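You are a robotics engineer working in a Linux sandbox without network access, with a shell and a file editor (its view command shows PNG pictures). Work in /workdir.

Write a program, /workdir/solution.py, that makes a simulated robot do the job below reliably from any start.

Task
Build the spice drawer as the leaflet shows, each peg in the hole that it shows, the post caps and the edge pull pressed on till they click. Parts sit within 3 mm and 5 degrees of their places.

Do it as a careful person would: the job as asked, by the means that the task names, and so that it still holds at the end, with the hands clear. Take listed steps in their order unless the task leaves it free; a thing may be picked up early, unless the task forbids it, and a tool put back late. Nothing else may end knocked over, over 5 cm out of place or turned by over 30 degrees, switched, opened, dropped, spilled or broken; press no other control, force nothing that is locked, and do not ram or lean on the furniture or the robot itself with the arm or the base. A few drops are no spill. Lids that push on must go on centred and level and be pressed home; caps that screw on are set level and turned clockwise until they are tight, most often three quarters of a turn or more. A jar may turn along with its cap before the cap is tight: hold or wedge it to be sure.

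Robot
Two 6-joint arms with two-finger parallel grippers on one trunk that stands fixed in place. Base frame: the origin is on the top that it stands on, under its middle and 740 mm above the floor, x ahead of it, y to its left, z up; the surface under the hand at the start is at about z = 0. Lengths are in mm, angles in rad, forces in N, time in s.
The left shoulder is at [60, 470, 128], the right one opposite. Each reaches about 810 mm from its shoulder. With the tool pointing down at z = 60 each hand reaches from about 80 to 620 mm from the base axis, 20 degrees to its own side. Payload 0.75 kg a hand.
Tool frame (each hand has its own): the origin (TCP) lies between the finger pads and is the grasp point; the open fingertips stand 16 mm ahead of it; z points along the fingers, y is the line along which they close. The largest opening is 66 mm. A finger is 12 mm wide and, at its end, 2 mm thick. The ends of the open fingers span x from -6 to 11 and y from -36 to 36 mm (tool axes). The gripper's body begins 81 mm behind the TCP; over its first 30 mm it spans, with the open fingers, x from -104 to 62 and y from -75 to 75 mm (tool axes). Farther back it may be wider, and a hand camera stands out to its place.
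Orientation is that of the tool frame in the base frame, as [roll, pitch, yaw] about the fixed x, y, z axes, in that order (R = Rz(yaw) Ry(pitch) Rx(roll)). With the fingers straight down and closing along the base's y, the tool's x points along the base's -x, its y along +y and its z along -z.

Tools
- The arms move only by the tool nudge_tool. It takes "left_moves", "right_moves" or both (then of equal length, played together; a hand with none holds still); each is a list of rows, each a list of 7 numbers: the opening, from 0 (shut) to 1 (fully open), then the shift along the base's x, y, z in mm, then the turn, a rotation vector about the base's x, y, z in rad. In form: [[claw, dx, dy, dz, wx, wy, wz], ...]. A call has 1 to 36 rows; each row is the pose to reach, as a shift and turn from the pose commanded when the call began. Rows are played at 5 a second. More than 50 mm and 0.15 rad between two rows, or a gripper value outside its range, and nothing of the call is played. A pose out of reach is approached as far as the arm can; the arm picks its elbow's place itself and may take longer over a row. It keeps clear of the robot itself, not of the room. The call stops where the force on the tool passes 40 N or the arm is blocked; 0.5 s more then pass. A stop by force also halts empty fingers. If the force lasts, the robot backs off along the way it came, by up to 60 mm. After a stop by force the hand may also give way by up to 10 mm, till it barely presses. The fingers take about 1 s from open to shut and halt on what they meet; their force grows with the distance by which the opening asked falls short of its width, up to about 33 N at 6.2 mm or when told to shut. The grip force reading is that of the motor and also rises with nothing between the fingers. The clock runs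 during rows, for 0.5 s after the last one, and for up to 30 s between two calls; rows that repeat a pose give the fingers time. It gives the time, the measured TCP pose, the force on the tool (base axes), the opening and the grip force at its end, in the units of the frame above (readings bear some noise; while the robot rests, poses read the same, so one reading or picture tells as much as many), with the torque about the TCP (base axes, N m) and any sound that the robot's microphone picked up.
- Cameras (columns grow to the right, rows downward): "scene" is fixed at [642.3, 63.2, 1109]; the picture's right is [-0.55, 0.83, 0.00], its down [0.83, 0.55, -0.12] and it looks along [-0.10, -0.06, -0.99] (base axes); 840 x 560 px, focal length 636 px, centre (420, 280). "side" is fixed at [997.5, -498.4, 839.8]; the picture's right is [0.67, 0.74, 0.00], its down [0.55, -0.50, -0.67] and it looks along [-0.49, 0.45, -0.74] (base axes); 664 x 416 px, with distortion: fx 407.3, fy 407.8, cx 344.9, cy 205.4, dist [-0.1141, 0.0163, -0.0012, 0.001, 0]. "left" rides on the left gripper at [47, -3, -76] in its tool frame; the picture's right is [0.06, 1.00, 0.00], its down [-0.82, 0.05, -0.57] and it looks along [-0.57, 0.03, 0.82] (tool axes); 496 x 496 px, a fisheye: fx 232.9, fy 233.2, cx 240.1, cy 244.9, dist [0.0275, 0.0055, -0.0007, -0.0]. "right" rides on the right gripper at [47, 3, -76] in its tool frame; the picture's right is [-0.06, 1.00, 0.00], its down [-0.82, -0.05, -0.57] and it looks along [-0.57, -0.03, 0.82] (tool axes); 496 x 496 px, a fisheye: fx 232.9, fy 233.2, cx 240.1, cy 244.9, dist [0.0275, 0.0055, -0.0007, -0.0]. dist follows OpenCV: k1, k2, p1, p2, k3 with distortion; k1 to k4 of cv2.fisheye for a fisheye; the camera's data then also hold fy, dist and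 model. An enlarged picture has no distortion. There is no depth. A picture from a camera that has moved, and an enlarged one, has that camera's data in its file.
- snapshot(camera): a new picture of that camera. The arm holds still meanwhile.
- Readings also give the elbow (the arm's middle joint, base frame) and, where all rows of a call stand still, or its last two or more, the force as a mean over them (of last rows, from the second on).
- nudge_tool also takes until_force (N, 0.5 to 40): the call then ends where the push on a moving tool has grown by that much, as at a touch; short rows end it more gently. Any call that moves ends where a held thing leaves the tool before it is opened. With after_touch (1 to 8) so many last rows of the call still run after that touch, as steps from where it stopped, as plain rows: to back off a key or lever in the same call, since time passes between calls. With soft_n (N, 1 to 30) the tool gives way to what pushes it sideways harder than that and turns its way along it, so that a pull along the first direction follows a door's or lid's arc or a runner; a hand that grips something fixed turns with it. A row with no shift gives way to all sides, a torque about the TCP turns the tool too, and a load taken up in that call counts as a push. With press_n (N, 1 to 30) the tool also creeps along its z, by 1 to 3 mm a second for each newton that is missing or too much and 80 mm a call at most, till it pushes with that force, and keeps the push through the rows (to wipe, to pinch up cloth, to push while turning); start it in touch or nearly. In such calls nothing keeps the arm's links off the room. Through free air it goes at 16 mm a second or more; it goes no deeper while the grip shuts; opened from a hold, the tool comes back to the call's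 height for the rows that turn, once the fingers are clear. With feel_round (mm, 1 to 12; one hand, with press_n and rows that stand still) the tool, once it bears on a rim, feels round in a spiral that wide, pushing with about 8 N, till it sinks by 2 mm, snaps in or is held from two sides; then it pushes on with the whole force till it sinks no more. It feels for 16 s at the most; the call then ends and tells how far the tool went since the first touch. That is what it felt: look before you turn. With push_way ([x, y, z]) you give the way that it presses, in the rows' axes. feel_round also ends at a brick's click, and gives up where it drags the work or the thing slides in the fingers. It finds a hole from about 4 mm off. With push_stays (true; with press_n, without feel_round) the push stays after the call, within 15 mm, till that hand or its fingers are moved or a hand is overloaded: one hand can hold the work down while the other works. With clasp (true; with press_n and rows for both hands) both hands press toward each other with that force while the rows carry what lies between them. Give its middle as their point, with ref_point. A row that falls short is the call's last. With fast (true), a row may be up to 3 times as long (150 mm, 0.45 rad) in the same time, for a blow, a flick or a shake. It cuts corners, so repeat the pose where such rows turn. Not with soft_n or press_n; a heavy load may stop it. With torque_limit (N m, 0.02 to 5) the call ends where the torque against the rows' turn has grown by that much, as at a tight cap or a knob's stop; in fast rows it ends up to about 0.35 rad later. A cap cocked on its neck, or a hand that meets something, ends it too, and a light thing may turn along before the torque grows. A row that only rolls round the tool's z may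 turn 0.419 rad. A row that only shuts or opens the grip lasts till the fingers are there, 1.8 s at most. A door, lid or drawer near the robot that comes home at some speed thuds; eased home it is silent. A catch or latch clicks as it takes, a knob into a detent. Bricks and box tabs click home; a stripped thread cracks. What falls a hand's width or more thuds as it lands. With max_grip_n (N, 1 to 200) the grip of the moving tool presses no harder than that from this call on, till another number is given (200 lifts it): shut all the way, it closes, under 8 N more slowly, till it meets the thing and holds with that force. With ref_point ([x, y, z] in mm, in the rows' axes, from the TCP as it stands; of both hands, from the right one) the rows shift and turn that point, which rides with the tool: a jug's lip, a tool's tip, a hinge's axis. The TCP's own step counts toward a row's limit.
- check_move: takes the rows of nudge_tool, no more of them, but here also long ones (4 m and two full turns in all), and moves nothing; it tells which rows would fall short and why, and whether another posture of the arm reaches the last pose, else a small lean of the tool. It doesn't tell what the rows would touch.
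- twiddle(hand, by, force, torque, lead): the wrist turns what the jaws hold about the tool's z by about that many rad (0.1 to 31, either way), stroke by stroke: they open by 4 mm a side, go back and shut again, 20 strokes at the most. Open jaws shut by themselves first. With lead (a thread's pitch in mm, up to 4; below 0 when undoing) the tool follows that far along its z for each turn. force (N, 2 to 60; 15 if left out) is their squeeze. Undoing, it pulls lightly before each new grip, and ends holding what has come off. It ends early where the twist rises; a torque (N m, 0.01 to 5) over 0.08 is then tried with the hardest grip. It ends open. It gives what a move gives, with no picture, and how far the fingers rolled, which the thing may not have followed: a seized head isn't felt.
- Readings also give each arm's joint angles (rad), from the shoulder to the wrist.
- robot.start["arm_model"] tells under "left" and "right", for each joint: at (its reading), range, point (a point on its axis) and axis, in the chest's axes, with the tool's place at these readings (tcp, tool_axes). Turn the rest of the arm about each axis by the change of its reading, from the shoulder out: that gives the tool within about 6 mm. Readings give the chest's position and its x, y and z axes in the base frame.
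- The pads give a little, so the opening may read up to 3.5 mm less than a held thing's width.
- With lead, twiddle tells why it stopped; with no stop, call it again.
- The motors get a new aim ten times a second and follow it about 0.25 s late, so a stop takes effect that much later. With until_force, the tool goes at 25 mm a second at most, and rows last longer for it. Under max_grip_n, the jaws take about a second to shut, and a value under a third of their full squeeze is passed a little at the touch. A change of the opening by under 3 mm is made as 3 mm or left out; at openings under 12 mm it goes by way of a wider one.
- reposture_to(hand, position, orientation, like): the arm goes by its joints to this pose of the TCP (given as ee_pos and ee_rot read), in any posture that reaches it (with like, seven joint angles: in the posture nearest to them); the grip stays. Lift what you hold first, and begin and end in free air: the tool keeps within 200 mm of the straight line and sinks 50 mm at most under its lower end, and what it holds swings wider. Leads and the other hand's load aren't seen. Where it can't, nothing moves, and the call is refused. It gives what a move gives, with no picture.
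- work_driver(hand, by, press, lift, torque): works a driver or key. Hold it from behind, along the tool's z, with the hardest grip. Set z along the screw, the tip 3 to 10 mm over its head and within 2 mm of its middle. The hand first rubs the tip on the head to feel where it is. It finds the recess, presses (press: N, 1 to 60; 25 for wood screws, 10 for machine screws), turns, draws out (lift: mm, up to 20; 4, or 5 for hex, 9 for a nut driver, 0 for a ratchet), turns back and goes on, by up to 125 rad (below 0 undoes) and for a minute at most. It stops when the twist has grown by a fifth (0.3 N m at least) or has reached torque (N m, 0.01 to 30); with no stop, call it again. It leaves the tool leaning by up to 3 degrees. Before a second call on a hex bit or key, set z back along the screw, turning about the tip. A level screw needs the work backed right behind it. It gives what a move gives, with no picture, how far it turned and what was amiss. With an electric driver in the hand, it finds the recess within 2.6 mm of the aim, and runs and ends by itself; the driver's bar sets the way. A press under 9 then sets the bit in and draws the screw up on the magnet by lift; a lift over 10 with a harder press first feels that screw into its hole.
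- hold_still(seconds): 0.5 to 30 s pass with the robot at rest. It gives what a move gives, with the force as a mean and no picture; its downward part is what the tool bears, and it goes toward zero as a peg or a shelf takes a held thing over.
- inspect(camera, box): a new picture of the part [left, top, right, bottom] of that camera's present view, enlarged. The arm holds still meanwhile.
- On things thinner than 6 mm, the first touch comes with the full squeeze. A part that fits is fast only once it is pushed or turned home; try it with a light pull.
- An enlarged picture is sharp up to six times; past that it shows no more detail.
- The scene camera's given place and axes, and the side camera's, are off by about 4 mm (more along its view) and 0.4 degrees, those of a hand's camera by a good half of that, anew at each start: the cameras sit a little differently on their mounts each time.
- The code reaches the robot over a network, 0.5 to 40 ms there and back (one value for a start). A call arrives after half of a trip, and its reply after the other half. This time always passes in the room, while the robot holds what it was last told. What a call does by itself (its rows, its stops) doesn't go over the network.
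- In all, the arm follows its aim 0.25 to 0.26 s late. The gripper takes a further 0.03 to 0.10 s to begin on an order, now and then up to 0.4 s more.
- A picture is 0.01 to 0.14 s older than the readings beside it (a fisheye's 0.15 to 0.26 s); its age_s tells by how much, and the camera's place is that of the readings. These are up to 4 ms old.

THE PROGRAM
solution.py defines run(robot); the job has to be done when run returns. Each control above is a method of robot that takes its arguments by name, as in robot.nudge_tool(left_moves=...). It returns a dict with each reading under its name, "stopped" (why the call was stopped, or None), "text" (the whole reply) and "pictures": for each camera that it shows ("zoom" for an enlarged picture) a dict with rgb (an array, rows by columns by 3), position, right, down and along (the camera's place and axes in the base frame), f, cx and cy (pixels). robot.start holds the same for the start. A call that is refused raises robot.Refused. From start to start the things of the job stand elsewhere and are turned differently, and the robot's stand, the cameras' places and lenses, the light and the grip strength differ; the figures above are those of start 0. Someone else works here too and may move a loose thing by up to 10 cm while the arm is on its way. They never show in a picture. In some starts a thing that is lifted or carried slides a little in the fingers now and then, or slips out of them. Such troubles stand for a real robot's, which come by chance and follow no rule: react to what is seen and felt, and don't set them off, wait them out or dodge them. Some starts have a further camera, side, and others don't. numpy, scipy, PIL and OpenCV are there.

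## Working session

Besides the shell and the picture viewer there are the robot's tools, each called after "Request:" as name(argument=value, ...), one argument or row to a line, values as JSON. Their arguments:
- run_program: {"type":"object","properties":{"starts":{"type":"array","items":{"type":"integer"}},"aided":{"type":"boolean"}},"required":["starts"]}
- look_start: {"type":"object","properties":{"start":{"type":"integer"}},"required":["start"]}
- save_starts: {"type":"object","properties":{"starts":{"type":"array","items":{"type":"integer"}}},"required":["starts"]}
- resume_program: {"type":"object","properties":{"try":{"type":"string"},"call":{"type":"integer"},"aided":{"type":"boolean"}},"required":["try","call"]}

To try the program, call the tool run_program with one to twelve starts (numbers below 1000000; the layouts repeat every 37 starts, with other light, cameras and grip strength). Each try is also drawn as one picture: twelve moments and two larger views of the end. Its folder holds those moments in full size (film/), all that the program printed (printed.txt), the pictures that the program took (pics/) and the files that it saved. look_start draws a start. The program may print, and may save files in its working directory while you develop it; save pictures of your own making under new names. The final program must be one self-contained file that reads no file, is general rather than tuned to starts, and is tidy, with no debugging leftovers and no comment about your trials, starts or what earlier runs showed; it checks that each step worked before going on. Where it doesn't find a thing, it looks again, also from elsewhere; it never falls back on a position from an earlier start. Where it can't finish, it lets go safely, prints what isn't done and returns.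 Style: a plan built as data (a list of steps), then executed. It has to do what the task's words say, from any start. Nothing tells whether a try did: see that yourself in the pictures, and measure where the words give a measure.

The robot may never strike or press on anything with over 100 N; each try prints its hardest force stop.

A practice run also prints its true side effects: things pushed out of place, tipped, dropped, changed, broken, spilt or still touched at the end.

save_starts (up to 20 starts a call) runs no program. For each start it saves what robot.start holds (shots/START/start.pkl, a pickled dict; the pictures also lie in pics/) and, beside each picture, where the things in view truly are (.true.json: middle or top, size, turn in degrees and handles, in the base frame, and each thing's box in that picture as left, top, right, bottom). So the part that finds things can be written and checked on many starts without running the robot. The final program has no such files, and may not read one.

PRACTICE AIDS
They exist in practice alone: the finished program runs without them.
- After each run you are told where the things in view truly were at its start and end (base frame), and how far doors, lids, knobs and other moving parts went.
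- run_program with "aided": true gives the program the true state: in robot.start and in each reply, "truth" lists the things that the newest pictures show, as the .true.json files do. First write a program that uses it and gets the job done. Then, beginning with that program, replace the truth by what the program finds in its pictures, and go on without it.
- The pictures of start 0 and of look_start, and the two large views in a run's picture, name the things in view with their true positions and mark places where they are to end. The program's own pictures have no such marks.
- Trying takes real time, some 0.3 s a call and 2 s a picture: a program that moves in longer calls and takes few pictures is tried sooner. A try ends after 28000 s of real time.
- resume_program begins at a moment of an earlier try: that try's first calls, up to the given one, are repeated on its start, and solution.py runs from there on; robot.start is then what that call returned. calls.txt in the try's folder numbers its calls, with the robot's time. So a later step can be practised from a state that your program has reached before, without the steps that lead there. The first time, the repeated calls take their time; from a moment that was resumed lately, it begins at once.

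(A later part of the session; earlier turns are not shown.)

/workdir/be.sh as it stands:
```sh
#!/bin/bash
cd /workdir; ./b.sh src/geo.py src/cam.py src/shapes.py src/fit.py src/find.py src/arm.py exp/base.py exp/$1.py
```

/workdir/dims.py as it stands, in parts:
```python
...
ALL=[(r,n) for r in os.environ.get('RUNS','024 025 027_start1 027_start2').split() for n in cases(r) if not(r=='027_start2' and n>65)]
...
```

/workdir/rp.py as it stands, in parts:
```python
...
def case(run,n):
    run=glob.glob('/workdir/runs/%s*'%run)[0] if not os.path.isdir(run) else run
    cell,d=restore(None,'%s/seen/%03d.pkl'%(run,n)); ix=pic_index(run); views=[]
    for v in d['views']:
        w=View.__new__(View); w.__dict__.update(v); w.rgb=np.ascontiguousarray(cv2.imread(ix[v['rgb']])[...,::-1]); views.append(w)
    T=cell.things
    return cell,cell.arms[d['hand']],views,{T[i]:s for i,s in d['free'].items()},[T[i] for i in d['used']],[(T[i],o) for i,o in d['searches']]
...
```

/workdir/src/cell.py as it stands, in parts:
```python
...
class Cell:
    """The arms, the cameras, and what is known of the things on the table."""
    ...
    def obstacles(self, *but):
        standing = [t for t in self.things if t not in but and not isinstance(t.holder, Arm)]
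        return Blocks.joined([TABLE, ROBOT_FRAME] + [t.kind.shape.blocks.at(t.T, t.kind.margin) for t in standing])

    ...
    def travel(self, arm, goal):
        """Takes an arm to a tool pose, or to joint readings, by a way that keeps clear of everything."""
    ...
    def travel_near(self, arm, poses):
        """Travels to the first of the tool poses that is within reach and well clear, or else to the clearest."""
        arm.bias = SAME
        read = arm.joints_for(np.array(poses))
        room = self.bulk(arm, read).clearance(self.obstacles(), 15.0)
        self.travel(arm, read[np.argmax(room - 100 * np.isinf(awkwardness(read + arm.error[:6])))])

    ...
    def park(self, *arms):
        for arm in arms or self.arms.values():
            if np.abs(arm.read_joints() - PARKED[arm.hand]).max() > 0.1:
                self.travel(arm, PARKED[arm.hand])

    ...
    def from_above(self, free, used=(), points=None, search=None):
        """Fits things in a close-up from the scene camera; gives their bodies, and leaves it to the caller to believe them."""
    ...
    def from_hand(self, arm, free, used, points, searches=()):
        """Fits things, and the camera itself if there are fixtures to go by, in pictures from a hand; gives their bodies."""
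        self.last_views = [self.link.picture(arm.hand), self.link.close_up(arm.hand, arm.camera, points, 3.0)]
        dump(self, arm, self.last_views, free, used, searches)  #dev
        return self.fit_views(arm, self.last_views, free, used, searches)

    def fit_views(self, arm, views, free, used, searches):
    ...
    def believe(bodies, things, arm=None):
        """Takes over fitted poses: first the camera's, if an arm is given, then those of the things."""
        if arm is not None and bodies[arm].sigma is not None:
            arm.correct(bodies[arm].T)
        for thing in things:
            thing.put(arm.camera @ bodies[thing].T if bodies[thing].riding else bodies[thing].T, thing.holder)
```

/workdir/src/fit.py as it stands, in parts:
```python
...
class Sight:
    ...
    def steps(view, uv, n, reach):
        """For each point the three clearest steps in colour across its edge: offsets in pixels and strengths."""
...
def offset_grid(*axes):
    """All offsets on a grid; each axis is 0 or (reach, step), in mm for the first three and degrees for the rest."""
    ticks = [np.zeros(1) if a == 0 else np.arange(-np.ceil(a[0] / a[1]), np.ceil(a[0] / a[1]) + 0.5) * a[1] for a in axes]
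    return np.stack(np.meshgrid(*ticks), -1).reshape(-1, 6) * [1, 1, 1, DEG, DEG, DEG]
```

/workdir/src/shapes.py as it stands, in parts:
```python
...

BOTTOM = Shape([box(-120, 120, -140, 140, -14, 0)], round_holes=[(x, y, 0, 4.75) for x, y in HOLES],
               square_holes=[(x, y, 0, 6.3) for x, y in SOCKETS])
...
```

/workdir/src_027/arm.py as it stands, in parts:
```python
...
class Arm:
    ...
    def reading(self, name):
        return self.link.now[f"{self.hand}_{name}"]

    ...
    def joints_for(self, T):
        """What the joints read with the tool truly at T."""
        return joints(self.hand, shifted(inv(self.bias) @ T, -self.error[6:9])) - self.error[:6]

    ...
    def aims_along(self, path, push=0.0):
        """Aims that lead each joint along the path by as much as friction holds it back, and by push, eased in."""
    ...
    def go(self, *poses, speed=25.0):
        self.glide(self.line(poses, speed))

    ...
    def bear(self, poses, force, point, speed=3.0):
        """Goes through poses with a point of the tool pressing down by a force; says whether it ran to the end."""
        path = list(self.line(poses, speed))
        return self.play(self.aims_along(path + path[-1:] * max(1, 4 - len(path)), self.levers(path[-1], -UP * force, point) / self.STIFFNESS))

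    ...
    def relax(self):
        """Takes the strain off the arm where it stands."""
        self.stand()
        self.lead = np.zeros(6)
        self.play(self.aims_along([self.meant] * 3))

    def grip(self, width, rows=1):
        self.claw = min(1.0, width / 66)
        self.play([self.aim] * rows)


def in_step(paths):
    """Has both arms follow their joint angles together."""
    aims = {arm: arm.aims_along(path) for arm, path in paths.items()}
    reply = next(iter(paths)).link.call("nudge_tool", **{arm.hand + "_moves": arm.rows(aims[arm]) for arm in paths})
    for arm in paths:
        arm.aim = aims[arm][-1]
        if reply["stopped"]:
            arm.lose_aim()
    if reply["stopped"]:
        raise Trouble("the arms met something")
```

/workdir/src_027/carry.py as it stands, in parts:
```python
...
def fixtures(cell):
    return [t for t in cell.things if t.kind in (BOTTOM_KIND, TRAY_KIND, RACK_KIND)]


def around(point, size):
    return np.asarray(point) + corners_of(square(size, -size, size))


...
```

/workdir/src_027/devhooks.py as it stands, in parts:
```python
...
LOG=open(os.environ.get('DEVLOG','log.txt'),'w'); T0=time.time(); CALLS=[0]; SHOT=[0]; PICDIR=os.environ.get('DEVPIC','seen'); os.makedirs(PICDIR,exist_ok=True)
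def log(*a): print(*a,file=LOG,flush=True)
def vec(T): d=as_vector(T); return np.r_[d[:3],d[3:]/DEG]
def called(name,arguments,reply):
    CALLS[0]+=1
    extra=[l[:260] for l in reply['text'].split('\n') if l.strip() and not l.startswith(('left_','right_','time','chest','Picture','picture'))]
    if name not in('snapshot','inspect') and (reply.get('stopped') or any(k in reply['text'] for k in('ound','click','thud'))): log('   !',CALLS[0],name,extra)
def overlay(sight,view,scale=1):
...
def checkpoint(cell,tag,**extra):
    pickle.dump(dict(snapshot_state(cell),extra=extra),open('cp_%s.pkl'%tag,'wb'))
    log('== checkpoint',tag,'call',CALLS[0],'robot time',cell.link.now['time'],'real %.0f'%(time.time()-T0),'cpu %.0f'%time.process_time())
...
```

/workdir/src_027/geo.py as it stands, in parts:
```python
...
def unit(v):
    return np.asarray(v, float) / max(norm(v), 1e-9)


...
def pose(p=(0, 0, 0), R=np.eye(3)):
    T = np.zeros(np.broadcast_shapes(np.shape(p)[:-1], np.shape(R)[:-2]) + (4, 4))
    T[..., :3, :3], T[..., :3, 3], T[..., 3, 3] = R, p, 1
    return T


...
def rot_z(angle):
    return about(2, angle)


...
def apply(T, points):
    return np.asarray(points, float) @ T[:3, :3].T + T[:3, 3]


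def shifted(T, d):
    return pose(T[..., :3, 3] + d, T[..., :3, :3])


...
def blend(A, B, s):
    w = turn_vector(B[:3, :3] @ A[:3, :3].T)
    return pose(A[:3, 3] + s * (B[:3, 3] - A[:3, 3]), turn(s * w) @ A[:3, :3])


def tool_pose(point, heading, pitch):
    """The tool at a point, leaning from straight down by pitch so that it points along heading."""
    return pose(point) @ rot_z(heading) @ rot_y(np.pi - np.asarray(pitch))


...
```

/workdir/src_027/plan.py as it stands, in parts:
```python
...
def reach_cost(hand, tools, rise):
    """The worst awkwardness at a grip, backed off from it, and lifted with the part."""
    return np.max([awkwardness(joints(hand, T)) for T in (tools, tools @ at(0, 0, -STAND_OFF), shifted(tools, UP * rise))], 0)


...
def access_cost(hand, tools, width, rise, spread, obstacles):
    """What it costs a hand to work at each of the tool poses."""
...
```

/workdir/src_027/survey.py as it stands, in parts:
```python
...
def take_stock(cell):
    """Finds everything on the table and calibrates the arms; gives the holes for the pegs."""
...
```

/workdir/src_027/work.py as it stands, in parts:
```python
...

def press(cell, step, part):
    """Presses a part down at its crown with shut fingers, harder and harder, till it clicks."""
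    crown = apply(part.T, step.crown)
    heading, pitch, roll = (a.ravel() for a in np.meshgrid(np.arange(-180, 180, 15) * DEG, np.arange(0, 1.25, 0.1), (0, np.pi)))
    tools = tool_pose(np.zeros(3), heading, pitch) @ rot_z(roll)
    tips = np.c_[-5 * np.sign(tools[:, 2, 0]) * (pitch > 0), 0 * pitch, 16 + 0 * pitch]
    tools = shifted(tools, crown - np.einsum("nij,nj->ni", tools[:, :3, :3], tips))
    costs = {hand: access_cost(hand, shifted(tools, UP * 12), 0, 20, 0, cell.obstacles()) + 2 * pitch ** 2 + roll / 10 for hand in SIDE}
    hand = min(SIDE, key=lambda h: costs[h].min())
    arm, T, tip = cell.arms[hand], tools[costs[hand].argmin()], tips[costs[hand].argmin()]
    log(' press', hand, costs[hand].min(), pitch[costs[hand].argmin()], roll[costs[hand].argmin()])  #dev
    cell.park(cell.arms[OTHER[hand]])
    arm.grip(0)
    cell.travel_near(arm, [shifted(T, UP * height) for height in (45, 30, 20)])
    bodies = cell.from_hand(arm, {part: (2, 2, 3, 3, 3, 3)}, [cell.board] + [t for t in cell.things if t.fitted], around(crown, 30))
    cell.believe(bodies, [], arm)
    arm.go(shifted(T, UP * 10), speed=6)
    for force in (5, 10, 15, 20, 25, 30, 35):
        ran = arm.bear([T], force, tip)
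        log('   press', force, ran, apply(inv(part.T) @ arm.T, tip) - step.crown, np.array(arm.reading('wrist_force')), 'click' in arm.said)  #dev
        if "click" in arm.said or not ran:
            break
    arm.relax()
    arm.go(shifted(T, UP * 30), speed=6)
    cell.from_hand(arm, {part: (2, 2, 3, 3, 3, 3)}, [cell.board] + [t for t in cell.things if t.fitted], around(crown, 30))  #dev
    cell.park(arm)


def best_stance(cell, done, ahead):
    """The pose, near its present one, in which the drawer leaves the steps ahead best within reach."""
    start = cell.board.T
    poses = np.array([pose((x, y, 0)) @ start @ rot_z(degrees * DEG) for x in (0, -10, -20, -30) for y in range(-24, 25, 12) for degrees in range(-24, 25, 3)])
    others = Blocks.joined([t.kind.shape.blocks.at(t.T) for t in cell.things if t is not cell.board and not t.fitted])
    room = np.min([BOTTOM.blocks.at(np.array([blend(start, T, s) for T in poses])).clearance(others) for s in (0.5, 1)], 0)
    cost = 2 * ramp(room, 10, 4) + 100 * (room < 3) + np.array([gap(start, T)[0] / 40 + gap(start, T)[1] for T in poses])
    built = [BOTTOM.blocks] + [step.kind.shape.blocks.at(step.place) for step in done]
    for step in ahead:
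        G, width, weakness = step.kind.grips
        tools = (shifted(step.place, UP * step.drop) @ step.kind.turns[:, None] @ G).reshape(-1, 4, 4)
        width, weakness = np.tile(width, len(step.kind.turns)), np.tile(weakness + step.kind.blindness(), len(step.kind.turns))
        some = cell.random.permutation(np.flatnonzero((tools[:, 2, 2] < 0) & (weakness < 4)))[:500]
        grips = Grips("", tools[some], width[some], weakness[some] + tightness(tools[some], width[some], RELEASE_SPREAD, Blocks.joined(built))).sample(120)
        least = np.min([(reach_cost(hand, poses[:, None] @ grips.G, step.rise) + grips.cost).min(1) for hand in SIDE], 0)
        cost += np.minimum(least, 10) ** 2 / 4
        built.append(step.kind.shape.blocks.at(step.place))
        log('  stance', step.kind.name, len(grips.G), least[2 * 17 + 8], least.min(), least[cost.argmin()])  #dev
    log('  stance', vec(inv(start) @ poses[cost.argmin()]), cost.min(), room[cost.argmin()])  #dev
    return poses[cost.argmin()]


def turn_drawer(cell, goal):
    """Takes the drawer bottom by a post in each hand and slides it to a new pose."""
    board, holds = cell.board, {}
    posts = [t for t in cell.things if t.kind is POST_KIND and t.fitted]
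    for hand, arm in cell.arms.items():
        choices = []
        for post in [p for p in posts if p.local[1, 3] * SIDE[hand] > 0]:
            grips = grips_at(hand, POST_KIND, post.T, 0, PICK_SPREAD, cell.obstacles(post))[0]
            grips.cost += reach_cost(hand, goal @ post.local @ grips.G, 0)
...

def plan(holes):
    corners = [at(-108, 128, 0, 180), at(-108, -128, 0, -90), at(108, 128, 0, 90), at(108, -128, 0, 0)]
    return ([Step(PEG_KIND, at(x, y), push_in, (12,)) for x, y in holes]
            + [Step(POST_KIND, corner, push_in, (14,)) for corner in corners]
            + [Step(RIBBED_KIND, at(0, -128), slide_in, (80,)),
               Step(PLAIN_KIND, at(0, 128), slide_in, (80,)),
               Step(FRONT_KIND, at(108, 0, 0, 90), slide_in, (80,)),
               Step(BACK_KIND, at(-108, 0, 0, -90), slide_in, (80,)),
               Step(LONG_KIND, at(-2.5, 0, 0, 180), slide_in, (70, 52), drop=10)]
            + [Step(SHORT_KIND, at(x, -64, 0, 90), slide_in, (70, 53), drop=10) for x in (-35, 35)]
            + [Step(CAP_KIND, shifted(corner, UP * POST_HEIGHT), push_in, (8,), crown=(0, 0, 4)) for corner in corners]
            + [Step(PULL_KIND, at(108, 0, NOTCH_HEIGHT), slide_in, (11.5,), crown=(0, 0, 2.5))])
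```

```bash
cd /workdir; sed -i 's/BOTTOM = Shape(\[box(-120, 120, -140, 140, -14, 0)\]/BOTTOM = Shape([box(-120, 120, -140, 140, -14.8, 0)]/' src/shapes.py
cat > /tmp/e.py <<'E'
from dims import *
import sys,time
want=sys.argv[1]
t0=time.time()
for run,n in ALL:
    cell,arm,views,free,used,searches=case(run,n)
    t=next(iter(free))
    state='held' if t.holder is arm else 'other' if isinstance(t.holder,Arm) else 'fitted' if t.fitted else 'rest'
    if state!=want: continue
    if state=='held': free={t:HELD}; searches=[(t,SLID)]
    elif state=='rest': free={t:(4,4,.4,2.5,2.5,3) if t.kind in(PEG_KIND,POST_KIND) else (4,4,.4,2.5,.3,3)}; searches=[(t,NEARBY)]
    else: searches=[(t,NEARBY)]
    SHOT[0]=0; b=cell.fit_views(arm,views,free,used,searches); B=b[t]
    before=inv(arm.camera_in_tool)@t.local if B.riding else t.T
    print(run[-6:],n,t.kind.name[:6],'%.2f/%d'%(B.score,B.count),vec(inv(before@B.pivot)@B.T@B.pivot),'sd',np.sqrt(np.diag(B.spread))/[1,1,1,DEG,DEG,DEG],'cam',vec(inv(arm.camera)@b[arm].T) if used else '', '%.2f'%b[cell.board].score if used else '')
print(time.time()-t0)
E
./py /tmp/e.py held
```

```text
024 3 plain  0.86/296 [ 0.06  0.34 -2.92 -0.16 -1.48  0.22] sd [1.05 0.28 0.74 0.73 0.73 0.21] cam  
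024 6 plain  0.80/375 [-0.15 -0.02 -1.29  0.01  0.13 -0.01] sd [1.05 0.25 1.21 0.76 1.02 0.08] cam [ 0.72 -0.44  0.32 -0.35  0.1   0.25] 0.89
024 7 plain  0.86/382 [ 0.13 -0.01 -0.1   0.    0.   -0.01] sd [1.03 0.2  1.23 0.78 0.94 0.07] cam [-0.08 -0.66  0.5   0.21 -0.2  -0.22] 0.89
024 8 plain  0.87/380 [ 0.01 -0.    0.02  0.    0.01  0.01] sd [1.04 0.19 1.22 0.78 0.92 0.06] cam [-0.9   2.17  0.19  0.27  0.22 -0.01] 0.89
024 9 plain  0.88/363 [-0.01  0.09  1.97 -0.02 -0.37  0.1 ] sd [1.2  0.19 1.3  0.78 1.43 0.08] cam [-0.45 -1.23 -0.89 -0.14  0.21  0.2 ] 0.85
024 14 oak fr 0.84/390 [ 0.29 -0.17 -1.37  0.07  0.72  0.15] sd [0.24 0.14 0.3  0.73 0.31 0.09] cam [ 1.65 -0.86  0.12  0.22 -0.47 -0.39] 0.74
024 15 oak fr 0.82/387 [ 0.01  0.02  0.01  0.16  0.01 -0.01] sd [0.24 0.12 0.29 0.7  0.38 0.09] cam [ 0.99  0.18  0.84 -0.01 -0.23 -0.05] 0.74
024 16 oak fr 0.83/387 [-0.03  0.03 -0.03  0.14 -0.03 -0.05] sd [0.25 0.12 0.31 0.68 0.39 0.09] cam [ 0.65 -0.62 -1.55 -0.28  0.03  0.1 ] 0.66
024 17 oak fr 0.88/385 [ 0.01 -0.05  0.01  0.02 -0.67 -0.38] sd [0.31 0.12 0.44 0.7  0.24 0.08] cam [ 0.85 -0.58  1.52  0.04 -0.05 -0.2 ] 0.68
024 22 back p 0.76/317 [-0.05  0.4   0.29 -0.06 -0.01 -0.18] sd [0.67 0.14 1.31 0.79 0.89 0.08] cam [ 0.48  0.47  0.06 -0.08 -0.18 -0.27] 0.69
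024 23 back p 0.75/577 [-0.28  0.03 -0.26  0.39 -0.31  0.03] sd [0.79 0.12 1.3  0.58 0.9  0.09] cam [ 0.35 -0.03 -0.5  -0.01 -0.27  0.  ] 0.73
024 24 back p 0.81/478 [ 0.23  0.1   0.12  0.55  0.19 -0.08] sd [0.81 0.09 1.27 0.25 0.88 0.07] cam [-1.47 -1.43 -0.06 -0.35  0.16  0.47] 0.70
024 25 back p 0.80/400 [-0.2   0.15  0.38  0.62  1.46 -0.77] sd [0.77 0.11 1.59 0.27 1.52 0.11] cam [ 2.12  0.84  0.22  0.18 -0.12 -0.49] 0.77
024 30 long d 0.84/499 [-0.56  0.32  0.68  0.12  0.57 -0.  ] sd [0.32 0.1  0.83 0.17 0.82 0.11] cam  
024 33 long d 0.86/325 [ 0.24  0.02 -1.38 -0.14  0.53 -0.24] sd [0.51 0.05 0.46 0.21 0.24 0.06] cam [ 0.39  2.11  0.7   0.34 -0.1  -0.1 ] 0.68
024 34 long d 0.86/321 [-0.04  0.02 -0.01  0.09  0.09  0.05] sd [0.61 0.05 0.5  0.25 0.25 0.06] cam [-0.22  0.15 -0.07  0.15  0.01 -0.06] 0.75
024 35 long d 0.85/315 [-0.17  0.    0.1   0.1   0.1  -0.01] sd [0.65 0.05 0.5  0.28 0.27 0.06] cam [-0.41 -0.64 -0.07 -0.22  0.2  -0.03] 0.76
024 36 long d 0.84/323 [-0.06  0.02  0.08  0.12  0.08  0.1 ] sd [0.64 0.05 0.52 0.31 0.25 0.06] cam [-0.53 -0.72 -0.67 -0.19  0.2  -0.22] 0.79
024 37 long d 0.83/313 [ 0.05  0.04  0.02  0.24 -0.04  0.08] sd [0.67 0.05 0.51 0.31 0.26 0.06] cam [-0.68 -0.86 -0.5  -0.3   0.35 -0.15] 0.62
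024 38 long d 0.88/222 [-0.01 -0.01 -0.2   0.28 -0.03  0.03] sd [1.03 0.07 0.53 0.46 0.3  0.07] cam [ 0.5   0.48  0.12  0.21 -0.25  0.02] 0.94
024 43 short  0.86/155 [-0.13  0.15  0.22  0.41  1.39  0.15] sd [0.71 0.1  0.7  0.36 1.31 0.11] cam [ 2.23  0.91  0.25  0.19 -0.46 -0.46] 0.73
024 44 short  0.88/157 [ 0.19 -0.01  0.3  -0.11  0.63 -0.08] sd [0.63 0.1  0.79 0.34 1.28 0.11] cam [-0.21 -1.38 -0.66 -0.54 -0.07  0.07] 0.71
024 45 short  0.93/158 [-0.02 -0.09 -0.03 -0.12 -0.01  0.05] sd [0.54 0.09 0.83 0.3  1.22 0.09] cam [-0.92 -0.24  0.36 -0.02  0.22  0.17] 0.73
024 46 short  0.94/159 [ 0.05  0.02  0.    0.   -0.11  0.  ] sd [0.57 0.09 0.79 0.3  1.2  0.09] cam [-0.97 -0.71  0.09 -0.15  0.14  0.19] 0.70
024 47 short  0.91/155 [-0.05 -0.02 -0.12  0.04 -0.05 -0.17] sd [0.56 0.1  0.84 0.3  1.22 0.1 ] cam [-0.94 -0.07  0.52 -0.01  0.22  0.18] 0.74
024 48 short  0.90/138 [-0.03  0.03 -0.18 -0.02 -0.19  0.13] sd [0.72 0.12 1.39 0.3  1.85 0.16] cam [ 0.69  2.19 -0.46  0.49 -0.16 -0.22] 0.74
024 53 short  0.87/289 [-0.58  0.1   1.39  0.22  1.13  0.06] sd [0.7  0.11 0.7  0.15 1.35 0.14] cam [ 2.79  0.92  1.06  0.36 -0.86 -0.47] 0.76
024 54 short  0.90/335 [ 0.04  0.01  0.01  0.01 -0.16 -0.02] sd [0.66 0.11 0.76 0.16 1.38 0.13] cam [ 0.56 -0.31  0.4  -0.05  0.01 -0.03] 0.77
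024 55 short  0.94/323 [ 0.16  0.    0.11  0.01 -0.    0.01] sd [0.67 0.1  0.7  0.16 1.39 0.13] cam [-0.07 -0.4  -0.11 -0.12  0.1   0.04] 0.75
024 56 short  0.91/317 [ 0.13 -0.05 -1.11  0.01  0.56  0.35] sd [0.65 0.11 0.69 0.17 1.41 0.14] cam [-1.58  0.59 -0.55  0.07  0.2   0.31] 0.69
024 57 short  0.91/293 [-0.21  0.07 -0.59  0.04  0.43  0.07] sd [0.71 0.18 0.77 0.42 1.44 0.14] cam [-0.66 -0.99 -0.15 -0.24  0.17  0.11] 0.52
024 58 short  0.90/203 [ 0.07  0.11 -0.28 -0.01  0.14  0.29] sd [1.   0.28 1.25 0.74 1.63 0.16] cam [-1.6   1.33 -0.38  0.26  0.35  0.63] 0.67
025 3 cap 0.78/374 [-0.28  0.33  0.51 -0.16  1.73 -0.03] sd [0.42 0.17 0.28 0.53 0.43 0.58] cam [ 1.03  1.06 -1.01  0.1  -0.27 -0.21] 0.75
start1 23 peg 0.82/179 [-1.58  0.02  1.44  0.04  1.12 -0.  ] sd [0.5  0.15 0.35 0.29 0.55 0.8 ] cam [ 0.55  0.28 -0.52 -0.09 -0.13  0.05] 0.84
start1 28 peg 0.89/168 [-0.43  0.03  0.3   0.04  1.45  0.  ] sd [0.39 0.13 0.13 0.26 0.95 0.8 ] cam [ 1.19 -0.32  0.14  0.09 -0.24 -0.39] 0.75
start1 33 peg 0.86/180 [-1.2   0.13  1.21 -0.98 -0.2  -0.01] sd [0.46 0.09 0.27 0.23 0.61 0.8 ] cam [ 0.16 -0.28  0.37  0.03 -0.06  0.06] 0.90
start1 38 peg 0.88/201 [-0.97 -0.04  1.35  0.04  0.5   0.  ] sd [0.72 0.18 0.31 0.26 0.65 0.8 ] cam [ 0.19 -0.01  0.03 -0.03  0.01 -0.  ] 0.90
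start1 43 post 0.89/343 [-0.64 -0.07  0.15 -0.14 -0.16 -0.06] sd [0.19 0.1  0.15 0.15 0.26 0.59] cam [-0.03 -0.82  0.61  0.15  0.03  0.02] 0.91
start1 48 post 0.79/606 [ 0.06 -0.02  0.24  0.43 -0.39 -0.17] sd [0.39 0.15 0.28 0.22 0.8  0.72] cam  
start1 51 post 0.87/278 [-0.06  0.08 -0.27  0.15  0.19  0.03] sd [0.43 0.15 0.27 0.16 0.31 0.61] cam [ 0.41  0.19  0.23  0.11  0.01 -0.06] 0.81
start1 56 post 0.77/473 [ 0.4  -0.09  0.35  0.66 -0.2   0.01] sd [0.66 0.19 0.26 0.17 0.47 0.7 ] cam [-0.16  0.49 -0.85 -0.17 -0.17 -0.04] 0.88
start2 21 peg 0.84/179 [-1.58  0.02  1.04 -0.04  1.34 -0.  ] sd [0.46 0.08 0.33 0.21 0.55 0.8 ] cam [ 0.61  0.21  0.31  0.01 -0.21 -0.16] 0.90
start2 26 peg 0.92/193 [-1.75  0.08  0.15  0.    2.12  0.  ] sd [0.53 0.11 0.15 0.23 1.   0.8 ] cam [-0.18  0.85 -0.26  0.15 -0.06  0.41] 0.83
start2 31 peg 0.82/204 [-1.9   0.04  1.53  0.08 -0.26 -0.  ] sd [0.46 0.1  0.28 0.24 0.61 0.8 ] cam [-0.32  0.55  0.9   0.76 -0.01  0.12] 0.94
start2 36 peg 0.91/202 [-0.34  0.04  0.43 -0.13  0.44  0.  ] sd [0.73 0.17 0.23 0.23 0.73 0.8 ] cam [-0.09 -0.04  0.23  0.26 -0.01  0.08] 0.75
start2 41 post 0.92/292 [-0.92 -0.    1.05  0.12  0.26 -0.01] sd [0.2  0.11 0.17 0.15 0.26 0.6 ] cam [-0.46  0.55  1.28  0.18 -0.02 -0.07] 0.90
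start2 46 post 0.89/547 [-0.76  0.07  0.4   1.03  0.25 -0.13] sd [0.72 0.18 0.23 0.14 0.62 0.72] cam [-0.67  0.48 -0.51 -0.28 -0.34  0.25] 0.79
start2 51 post 0.79/443 [-0.76  0.07 -0.01  0.17  0.17 -0.1 ] sd [0.49 0.15 0.24 0.15 0.65 0.71] cam [ 0.25 -0.91 -0.59 -0.43 -0.02 -0.16] 0.92
start2 56 post 0.84/324 [ 0.67  0.16  0.15 -0.86  0.06 -0.51] sd [0.52 0.12 0.13 0.21 0.33 0.6 ] cam  
start2 59 post 0.79/393 [-0.32  0.08  0.6  -0.31  0.7   0.02] sd [0.4  0.13 0.13 0.15 0.65 0.71] cam [ 0.07 -2.65 -1.44  0.8   0.45 -1.71] 0.61
58.180553913116455
```

```bash
cd /workdir; ./py /tmp/e.py rest | sed 's/ sd \[[^]]*\]//' | awk 'NR%2==1' | cut -c1-150; ./py /tmp/e.py other | sed 's/ sd \[[^]]*\]//' | cut -c1-150; ./py /tmp/e.py fitted | sed 's/ sd \[[^]]*\]//' | awk 'NR%2==1' | cut -c1-150
```

```text
024 1 plain  0.68/476 [ 0.28 -0.01  0.03 -0.67 -0.02 -0.23] cam [-0.18 -0.21 -1.46  0.32  0.17 -0.16] 0.67
024 12 oak fr 0.90/472 [ 0.05 -0.47  0.1  -0.33  0.07  0.05] cam [ 1.74 -0.93 -0.38  0.   -0.32 -0.17] 0.79
024 20 back p 0.87/552 [-0.89  0.52  0.02  0.3   0.    0.17] cam [ 1.83 -0.87 -1.67 -0.17 -0.22 -0.36] 0.74
024 28 long d 0.74/616 [ 0.07  0.02  0.03  0.28  0.01 -0.03] cam [ 2.8  -0.31 -1.24  0.11 -0.67 -0.39] 0.77
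024 41 short  0.88/413 [ 0.29  0.57 -0.03 -0.61  0.01 -0.33] cam [ 1.71 -1.35 -2.92  0.14 -0.07 -0.11] 0.00
024 51 short  0.68/383 [ 0.44  0.15  0.03  0.16 -0.02  0.21] cam [ 0.71 -3.6  -1.41 -0.29  0.15 -0.26] 0.86
025 1 cap 0.81/223 [ 0.22 -0.14 -0.1  -0.43 -0.    0.02] cam [-1.09 -1.2  -0.18 -0.02 -0.07 -0.16] 0.89
start1 21 peg 0.70/222 [ 0.28 -0.46 -0.07 -0.19 -0.09 -0.  ] cam [ 1.11 -0.64 -0.22 -0.07 -0.08 -0.06] 0.89
start1 26 peg 0.78/207 [ 0.09 -0.71 -0.09 -0.69  0.05 -0.  ] cam [ 1.36 -0.08 -0.63 -0.05 -0.07 -0.15] 0.86
start1 31 peg 0.77/238 [ 0.85 -0.97 -0.01  0.21 -0.17  0.  ] cam [ 0.32 -0.07  0.35  0.14 -0.08 -0.01] 0.93
start1 36 peg 0.76/264 [-1.02 -1.33  0.02 -0.19 -0.5  -0.  ] cam [-0.44  0.17 -0.08 -0.01  0.46  0.08] 0.84
start1 41 post 0.93/285 [-0.04  0.8  -0.14  0.44  0.12 -0.14] cam [-0.46  0.39  1.26  0.1  -0.09  0.05] 0.79
start1 46 post 0.93/437 [-0.18 -0.61  0.08  0.16  0.16 -0.33] cam [ 1.34 -0.27  0.47 -0.04 -0.01 -0.1 ] 0.79
start1 54 post 0.93/473 [ 0.04 -0.13 -0.05  0.19  0.   -0.33] cam [ 2.14 -1.02 -0.69 -0.17 -0.15 -0.01] 0.86
start2 19 peg 0.73/222 [-0.11  1.01 -0.04  0.51 -0.17 -0.  ] cam [ 1.44  0.2   0.68  0.23 -0.15 -0.31] 0.00
start2 24 peg 0.84/234 [ 0.1  -0.19  0.08 -0.36  0.01 -0.  ] cam [-1.74 -0.46 -0.22  0.44  0.01  0.01] 0.88
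start2 29 peg 0.77/240 [-0.32 -1.08  0.01 -0.62 -0.52  0.  ] cam [ 0.39 -0.06 -0.81  0.05 -0.09 -0.2 ] 0.96
start2 34 peg 0.82/256 [ 1.53 -0.73  0.02  0.48 -0.31  0.  ] cam [-0.02 -0.58 -0.24 -0.28 -0.09  0.07] 0.95
start2 39 post 0.95/271 [ 0.25  0.85 -0.04  0.24  0.06  0.  ] cam [ 0.15  0.51 -0.05  0.32 -0.02 -0.14] 0.97
start2 44 post 0.90/474 [ 0.91 -0.29 -0.09 -0.13 -0.09  0.32] cam [-1.33  1.31  0.1   0.01  0.13 -0.2 ] 0.88
start2 49 post 0.93/435 [ 0.11 -1.53  0.01 -0.58 -0.04  0.12] cam [-0.72  0.51 -0.47  0.37  0.03  0.08] 0.90
start2 54 post 0.94/281 [-0.02 -0.28  0.05 -0.09  0.34  0.31] cam [-0.17 -0.75  0.18  0.02 -0.09 -0.19] 0.87
35.94062280654907
024 4 plain  0.91/321 [-2.02 -0.24 -2.31  0.01  0.44  0.03] cam  
024 5 plain  0.90/348 [ 0.18  0.03 -1.26  0.    0.99 -0.  ] cam  
024 31 long d 0.78/351 [ 1.43 -1.27 -0.95  0.45 -0.11  0.44] cam  
024 32 long d 0.79/330 [ 0.36 -0.35  0.26  0.25 -0.42 -0.16] cam  
start1 49 post 0.76/292 [-1.51  0.74 -0.54 -0.13  0.09  0.21] cam  
start1 50 post 0.78/319 [ 0.47  0.12  0.   -0.17 -0.07 -0.15] cam  
start2 57 post 0.79/491 [-1.21  0.25 -0.21  0.08  0.14 -0.06] cam  
start2 58 post 0.77/531 [ 0.06  0.23  0.61 -0.23  0.15  0.11] cam  
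4.098443031311035
024 10 plain  0.95/411 [ 0.8   0.12  0.81 -0.14 -0.15  0.06] cam [ 0.62  0.26  0.16  0.03 -0.1  -0.19] 0.89
024 26 back p 0.85/654 [ 0.19  0.06  3.9  -0.    0.52 -0.01] cam [-0.34  0.45  1.36  0.3   0.07  0.05] 0.83
024 49 short  0.92/338 [-1.37  0.57  0.75 -0.01 -0.7   0.12] cam [-1.   -1.3   0.58 -0.04  0.18  0.09] 0.75
start1 24 peg 0.73/176 [-0.32 -0.43 -1.11  0.46 -0.42 -0.  ] cam [-0.5  -0.33  0.27  0.22  0.08  0.26] 0.79
start1 34 peg 0.78/175 [ 0.44 -0.91 -0.78  0.41  0.21  0.  ] cam [-0.08 -0.16  0.28 -0.04  0.02 -0.1 ] 0.90
start1 44 post 0.95/254 [ 0.48 -0.33 -0.05 -0.91 -0.13 -0.02] cam [ 0.3  -1.02 -1.08 -0.59 -0.11 -0.04] 0.94
start1 57 post 0.90/354 [ 0.3  -1.12 -0.33  0.14 -0.03  0.36] cam [-0.16  0.56  0.96  0.34  0.12  0.03] 0.87
start2 27 peg 0.85/207 [-0.63 -0.01  0.04 -0.77  0.48 -0.  ] cam [-0.39 -1.14 -0.4   0.06 -0.08 -0.17] 0.87
start2 37 peg 0.83/187 [ 0.46  0.01 -0.3   0.08  0.13 -0.  ] cam [-0.01 -0.71  0.08 -0.27 -0.02  0.11] 0.80
start2 47 post 0.91/505 [-0.43 -0.36  0.47 -0.1  -0.24 -0.21] cam [ 0.35 -0.39  0.61 -0.02  0.01 -0.3 ] 0.84
start2 60 post 0.84/471 [ 0.53 -0.3   0.14 -1.43  0.27  0.37] cam [ 1.13  1.76  0.17 -0.92 -0.21  0.2 ] 0.88
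start2 63 post 0.88/287 [ 0.11 -0.34 -1.03  0.05  0.06  0.4 ] cam [ 0.43 -0.15 -0.22 -0.   -0.18 -0.16] 0.89
start2 65 post 0.88/286 [-0.58 -0.67 -0.87 -0.28 -0.27 -0.13] cam [ 0.4  -0.59  0.23 -0.07 -0.17  0.  ] 0.79
```

```bash
cd /workdir; python3 - <<'E'
s=open('src/work.py').read()
a=s.index('def press(cell'); b=s.index('def best_stance')
s=s[:a]+'''def pokes(point):
    """Poses in which shut fingers touch a point from above, with the fingertip that does, and a cost for their lean."""
    heading, pitch, roll = (a.ravel() for a in np.meshgrid(np.arange(-180, 180, 15) * DEG, np.arange(0, 1.25, 0.1), (0, np.pi)))
    tools = tool_pose(np.zeros(3), heading, pitch) @ rot_z(roll)
    tips = np.c_[-5 * np.sign(tools[:, 2, 0]) * (pitch > 0), 0 * pitch, 16 + 0 * pitch]
    return shifted(tools, point - np.einsum("nij,nj->ni", tools[:, :3, :3], tips)), tips, 2 * pitch ** 2 + roll / 10


def press(cell, step, part):
    """Presses a part down at its crown with shut fingers, harder and harder, till it clicks."""
    crown = apply(part.T, step.crown)
    tools, tips, lean = pokes(crown)
    costs = {hand: access_cost(hand, shifted(tools, UP * 12), 0, 20, 0, cell.obstacles()) + lean for hand in SIDE}
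    hand = min(SIDE, key=lambda h: costs[h].min())
    arm, T, tip = cell.arms[hand], tools[costs[hand].argmin()], tips[costs[hand].argmin()]
    log(' press', hand, costs[hand].min(), lean[costs[hand].argmin()])  #dev
    cell.park(cell.arms[OTHER[hand]])
    arm.grip(0)
    cell.travel_near(arm, [shifted(T, UP * height) for height in (45, 30, 20)])
    bodies = cell.from_hand(arm, {part: (2, 2, 3, 3, 3, 3)}, [cell.board] + [t for t in cell.things if t.fitted], around(crown, 30))
    cell.believe(bodies, [], arm)
    arm.go(shifted(T, UP * 10), speed=6)
    for force in (5, 10, 15, 20, 25, 30, 35):
        ran = arm.bear([T], force, tip)
        log('   press', force, ran, apply(inv(part.T) @ arm.T, tip) - step.crown, np.array(arm.reading('wrist_force')), 'click' in arm.said)  #dev
        if "click" in arm.said or not ran:
            break
    arm.relax()
    arm.go(shifted(T, UP * 30), speed=6)
    cell.from_hand(arm, {part: (2, 2, 3, 3, 3, 3)}, [cell.board] + [t for t in cell.things if t.fitted], around(crown, 30))  #dev
    cell.park(arm)


'''+s[b:]
a=s.index('def turn_drawer'); b=s.index('def plan(holes)')
s=s[:a]+'''def slide_drawer(cell, goal, force=6.0):
    """Sets the shut fingers of both hands on the drawer bottom and slides it to a new pose."""
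    board, holds = cell.board, {}
    motion = goal @ inv(board.T)
    for hand, arm in cell.arms.items():
        tools, tips, lean = (np.concatenate(column) for column in zip(*[pokes(apply(board.T, (x, 118 * SIDE[hand], 0))) for x in (-70, -35, 0)]))
        cost = access_cost(hand, shifted(tools, UP * 12), 0, 30, 0, cell.obstacles()) + reach_cost(hand, motion @ tools, 30) + lean
        cost -= np.abs(apply(inv(board.T), tools[:, :3, 3])[:, 0]) * -0.004
        holds[arm] = inv(board.T) @ tools[cost.argmin()], tips[cost.argmin()]
        log(' hold', hand, holds[arm][0][:3, 3], cost.min(), lean[cost.argmin()])  #dev
        arm.grip(0)
        cell.travel(arm, shifted(board.T @ holds[arm][0], UP * 35))
        arm.go(shifted(board.T @ holds[arm][0], UP * 6), speed=8)
    for arm, (hold, tip) in holds.items():
        arm.bear([board.T @ hold], force, tip)
        log('  touch', apply(inv(board.T) @ arm.T, tip), np.array(arm.reading('wrist_force')))  #dev
    meant, aim = board.T, goal
    for _ in range(4):
        way = np.array([blend(meant, aim, s) for s in np.linspace(0, 1, int(gap(meant, aim)[1] / DEG) + 6)[1:]] + [aim])
        in_step({arm: arm.joints_for(way @ hold) for arm, (hold, _) in holds.items()})
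        now, meant_to = (np.array([apply(arm.T if T is None else T @ hold, tip) for arm, (hold, tip) in holds.items()]) for T in (None, aim))
        board.put(shifted(aim @ rot_z(np.cross(unit(meant_to[0] - meant_to[1]), unit(now[0] - now[1]))[2]), (now - meant_to).mean(0) * (1, 1, 0)))
        log('  slid', vec(inv(goal) @ board.T), [np.array(arm.reading('wrist_force')) for arm in holds])  #dev
        cell.from_above({board: ON_A_TOP}, search=offset_grid((12, 1.5), (12, 1.5), 0, 0, 0, (8, 0.7)))  #dev
        if gap(board.T, goal)[0] < 5 and gap(board.T, goal)[1] < 2 * DEG:
            break
        meant, aim = aim, aim @ inv(board.T) @ goal
    for arm in holds:
        arm.relax()
    for arm in holds:
        arm.go(shifted(arm.T, UP * 40), speed=8)
    cell.park()
    cell.believe(cell.from_above({board: ON_A_TOP}, search=offset_grid((12, 1.5), (12, 1.5), 0, 0, 0, (8, 0.7))), [board])
    log('  slid', vec(inv(goal) @ board.T))  #dev


'''+s[b:]
open('src/work.py','w').write(s)
s=open('src/arm.py').read()
s=s.replace("aims = {arm: arm.aims_along(path) for arm, path in paths.items()}","aims = {arm: arm.aims_along(path, arm.push) for arm, path in paths.items()}")
s=s.replace('"""Has both arms follow their joint angles together."""','"""Has both arms follow their joint angles together, each pressing as before."""')
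open('src/arm.py','w').write(s)
s=open('src/devhooks.py').read()
s=s.replace('''    CALLS[0]+=1
''','''    CALLS[0]+=1
    if reply.get('truth'): TRUTH[:]=reply['truth']
''').replace("def log(*a)","TRUTH=[]\ndef log(*a)",1)
open('src/devhooks.py','w').write(s)
E
cat > exp/drag.py <<'E'

def run(robot):
    try:
        cell=Cell(robot); holes=take_stock(cell); steps=plan(holes); checkpoint(cell,'00',holes=holes,next=0)
        log([t for t in TRUTH][:3]); log(sorted({t['name'] for t in TRUTH}))
        slide_drawer(cell,best_stance(cell,[],steps[4:]))
        log([t for t in TRUTH if 'bottom' in t['name']],vec(cell.board.T))
        arm=cell.arms['left']; arm.grip(66); pull=[t for t in cell.things if t.kind is PULL_KIND][0]; tray=[t for t in cell.things if t.kind is TRAY_KIND]
        for h,p,r,d in [(0,.3,0,45),(-1.57,.6,0,45),(-1.57,1.0,0,50),(-.7,.9,0,50),(0,.9,0,50),(1.2,.3,0,45),(-1.2,1.0,np.pi,60)]:
            T=tool_pose(pull.T[:3,3],h,p)@rot_z(r)@at(0,0,-d)
            if not np.isfinite(access_cost('left',T[None],46,0,20,cell.obstacles())[0]): log('skip',h,p); continue
            cell.travel(arm,T); cell.from_hand(arm,{pull:STANDING},fixtures(cell),around(pull.T[:3,3],40),[(pull,NEARBY)])
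            log(sorted({t['name'] for t in TRUTH}))
    except Exception: log(traceback.format_exc())
E
./bd.sh drag
```

```text
(no output)
```

Request:
run_program(
  starts=[39,38,40,41],
  aided=true,
)

```text
start 39: the program ran to its end; ended at 147 s after 69 calls; force stops 0; side effects: none; picture: runs/029_start39/film.png
truly, at the start (base frame, mm): drawer bottom middle [504.0, 0.0, 11.0], turned 94.0 degrees; corner post middle [410.0, 194.0, 52.0], turned 90.0 degrees; corner post middle [410.0, 248.0, 52.0], turned 90.0 degrees; corner post middle [410.0, 302.0, 52.0], turned 90.0 degrees; corner post middle [410.0, 356.0, 52.0], turned 90.0 degrees; jar peg middle [666.0, 59.0, 34.0], turned -40.0 degrees; jar peg middle [480.0, 248.0, 41.0], turned 90.0 degrees; jar peg middle [480.0, 302.0, 41.0], turned 90.0 degrees; jar peg middle [258.0, 272.0, 34.0], turned -9.0 degrees; short divider middle [625.0, -410.0, 36.0], turned 90.0 degrees; short divider middle [625.0, -260.0, 36.0], turned 90.0 degrees; long divider middle [572.0, -335.0, 36.0], turned 90.0 degrees; plain side panel middle [525.0, -335.0, 44.0], turned 90.0 degrees; ribbed side panel middle [477.0, -335.0, 44.0], turned 90.0 degrees; back panel middle [427.0, -335.0, 44.0], turned 90.0 degrees; oak front panel middle [372.0, -335.0, 44.0], turned 90.0 degrees
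truly, at the end (base frame, mm): drawer bottom middle [504.0, 0.0, 11.0], turned 94.0 degrees; corner post middle [410.0, 194.0, 52.0], turned 90.0 degrees; corner post middle [410.0, 248.0, 52.0], turned 90.0 degrees; corner post middle [410.0, 302.0, 52.0], turned 90.0 degrees; corner post middle [410.0, 356.0, 52.0], turned 90.0 degrees; jar peg middle [666.0, 59.0, 34.0], turned -40.0 degrees; jar peg middle [480.0, 248.0, 41.0], turned 90.0 degrees; jar peg middle [480.0, 302.0, 41.0], turned 90.0 degrees; jar peg middle [258.0, 272.0, 34.0], turned -9.0 degrees; short divider middle [625.0, -410.0, 36.0], turned 90.0 degrees; short divider middle [625.0, -260.0, 36.0], turned 90.0 degrees; long divider middle [572.0, -335.0, 36.0], turned 90.0 degrees; plain side panel middle [525.0, -335.0, 44.0], turned 90.0 degrees; ribbed side panel middle [477.0, -335.0, 44.0], turned 90.0 degrees; back panel middle [427.0, -335.0, 44.0], turned 90.0 degrees; oak front panel middle [372.0, -335.0, 44.0], turned 90.0 degrees

start 38: the program ran to its end; ended at 143 s after 71 calls; force stops 0; side effects: none; picture: runs/029_start38/film.png
truly, at the start (base frame, mm): drawer bottom middle [512.0, -37.0, 11.0], turned 93.0 degrees; corner post middle [410.0, 194.0, 52.0], turned 90.0 degrees; corner post middle [410.0, 248.0, 52.0], turned 90.0 degrees; corner post middle [410.0, 302.0, 52.0], turned 90.0 degrees; corner post middle [410.0, 356.0, 52.0], turned 90.0 degrees; jar peg middle [500.0, 483.0, 34.0], turned -45.0 degrees; jar peg middle [480.0, 248.0, 41.0], turned 90.0 degrees; jar peg middle [480.0, 302.0, 41.0], turned 90.0 degrees; jar peg middle [583.0, 139.0, 34.0], turned -102.0 degrees; short divider middle [625.0, -410.0, 36.0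], turned 90.0 degrees; short divider middle [625.0, -260.0, 36.0], turned 90.0 degrees; long divider middle [572.0, -335.0, 36.0], turned 90.0 degrees; plain side panel middle [525.0, -335.0, 44.0], turned 90.0 degrees; ribbed side panel middle [477.0, -335.0, 44.0], turned 90.0 degrees; back panel middle [427.0, -335.0, 44.0], turned 90.0 degrees; oak front panel middle [287.0, -360.0, 11.0], turned -97.0 degrees
truly, at the end (base frame, mm): drawer bottom middle [550.0, -52.0, 11.0], turned 93.0 degrees; corner post middle [410.0, 194.0, 52.0], turned 90.0 degrees; corner post middle [410.0, 248.0, 52.0], turned 90.0 degrees; corner post middle [410.0, 302.0, 52.0], turned 90.0 degrees; corner post middle [410.0, 356.0, 52.0], turned 90.0 degrees; jar peg middle [500.0, 483.0, 34.0], turned -45.0 degrees; jar peg middle [480.0, 248.0, 41.0], turned 90.0 degrees; jar peg middle [480.0, 302.0, 41.0], turned 90.0 degrees; jar peg middle [583.0, 139.0, 34.0], turned -102.0 degrees; short divider middle [625.0, -410.0, 36.0], turned 90.0 degrees; short divider middle [625.0, -260.0, 36.0], turned 90.0 degrees; long divider middle [572.0, -335.0, 36.0], turned 90.0 degrees; plain side panel middle [525.0, -335.0, 44.0], turned 90.0 degrees; ribbed side panel middle [477.0, -335.0, 44.0], turned 90.0 degrees; back panel middle [427.0, -335.0, 44.0], turned 90.0 degrees; oak front panel middle [287.0, -360.0, 11.0], turned -97.0 degrees

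start 40: the program ran to its end; ended at 160 s after 77 calls; force stops 0; side effects: none; picture: runs/029_start40/film.png
truly, at the start (base frame, mm): drawer bottom middle [503.0, 19.0, 11.0], turned 91.0 degrees; corner post middle [407.0, 249.0, 52.0], turned 90.0 degrees; corner post middle [407.0, 303.0, 52.0], turned 90.0 degrees; corner post middle [407.0, 357.0, 52.0], turned 90.0 degrees; corner post middle [407.0, 411.0, 52.0], turned 90.0 degrees; jar peg middle [482.0, 205.0, 34.0], turned 113.0 degrees; jar peg middle [477.0, 303.0, 41.0], turned 90.0 degrees; jar peg middle [477.0, 357.0, 41.0], turned 90.0 degrees; jar peg middle [670.0, 172.0, 34.0], turned 148.0 degrees; short divider middle [625.0, -360.0, 36.0], turned 90.0 degrees; short divider middle [625.0, -210.0, 36.0], turned 90.0 degrees; long divider middle [572.0, -285.0, 36.0], turned 90.0 degrees; plain side panel middle [525.0, -285.0, 44.0], turned 90.0 degrees; ribbed side panel middle [478.0, -285.0, 44.0], turned 90.0 degrees; back panel middle [428.0, -285.0, 44.0], turned 90.0 degrees; oak front panel middle [292.0, -322.0, 11.0], turned -98.0 degrees
truly, at the end (base frame, mm): drawer bottom middle [503.0, 19.0, 11.0], turned 91.0 degrees; corner post middle [407.0, 249.0, 52.0], turned 90.0 degrees; corner post middle [407.0, 303.0, 52.0], turned 90.0 degrees; corner post middle [407.0, 357.0, 52.0], turned 90.0 degrees; corner post middle [407.0, 411.0, 52.0], turned 90.0 degrees; jar peg middle [482.0, 205.0, 34.0], turned 113.0 degrees; jar peg middle [477.0, 303.0, 41.0], turned 90.0 degrees; jar peg middle [477.0, 357.0, 41.0], turned 90.0 degrees; jar peg middle [670.0, 172.0, 34.0], turned 148.0 degrees; short divider middle [625.0, -360.0, 36.0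], turned 90.0 degrees; short divider middle [625.0, -210.0, 36.0], turned 90.0 degrees; long divider middle [572.0, -285.0, 36.0], turned 90.0 degrees; plain side panel middle [525.0, -285.0, 44.0], turned 90.0 degrees; ribbed side panel middle [478.0, -285.0, 44.0], turned 90.0 degrees; back panel middle [428.0, -285.0, 44.0], turned 90.0 degrees; oak front panel middle [292.0, -322.0, 11.0], turned -98.0 degrees

start 41: the program ran to its end; ended at 20 s after 14 calls; force stops 0; side effects: none; picture: runs/029_start41/film.png
truly, at the start (base frame, mm): drawer bottom middle [530.0, -11.0, 11.0], turned 82.0 degrees; corner post middle [410.0, 194.0, 52.0], turned 90.0 degrees; corner post middle [410.0, 248.0, 52.0], turned 90.0 degrees; corner post middle [410.0, 302.0, 52.0], turned 90.0 degrees; corner post middle [410.0, 356.0, 52.0], turned 90.0 degrees; jar peg middle [671.0, 181.0, 34.0], turned -162.0 degrees; jar peg middle [480.0, 248.0, 41.0], turned 90.0 degrees; jar peg middle [480.0, 302.0, 41.0], turned 90.0 degrees; jar peg middle [549.0, 436.0, 34.0], turned -15.0 degrees; short divider middle [625.0, -410.0, 36.0], turned 90.0 degrees; short divider middle [625.0, -260.0, 36.0], turned 90.0 degrees; long divider middle [572.0, -335.0, 36.0], turned 90.0 degrees; plain side panel middle [525.0, -335.0, 44.0], turned 90.0 degrees; ribbed side panel middle [477.0, -335.0, 44.0], turned 90.0 degrees; back panel middle [427.0, -335.0, 44.0], turned 90.0 degrees; oak front panel middle [289.0, -324.0, 41.0], turned 161.0 degrees
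truly, at the end (base frame, mm): drawer bottom middle [530.0, -11.0, 11.0], turned 82.0 degrees; corner post middle [410.0, 194.0, 52.0], turned 90.0 degrees; corner post middle [410.0, 248.0, 52.0], turned 90.0 degrees; corner post middle [410.0, 302.0, 52.0], turned 90.0 degrees; corner post middle [410.0, 356.0, 52.0], turned 90.0 degrees; jar peg middle [671.0, 181.0, 34.0], turned -162.0 degrees; jar peg middle [480.0, 248.0, 41.0], turned 90.0 degrees; jar peg middle [480.0, 302.0, 41.0], turned 90.0 degrees; jar peg middle [549.0, 436.0, 34.0], turned -15.0 degrees; short divider middle [625.0, -410.0, 36.0], turned 90.0 degrees; short divider middle [625.0, -260.0, 36.0], turned 90.0 degrees; long divider middle [572.0, -335.0, 36.0], turned 90.0 degrees; plain side panel middle [525.0, -335.0, 44.0], turned 90.0 degrees; ribbed side panel middle [477.0, -335.0, 44.0], turned 90.0 degrees; back panel middle [427.0, -335.0, 44.0], turned 90.0 degrees; oak front panel middle [289.0, -324.0, 41.0], turned 161.0 degrees
```

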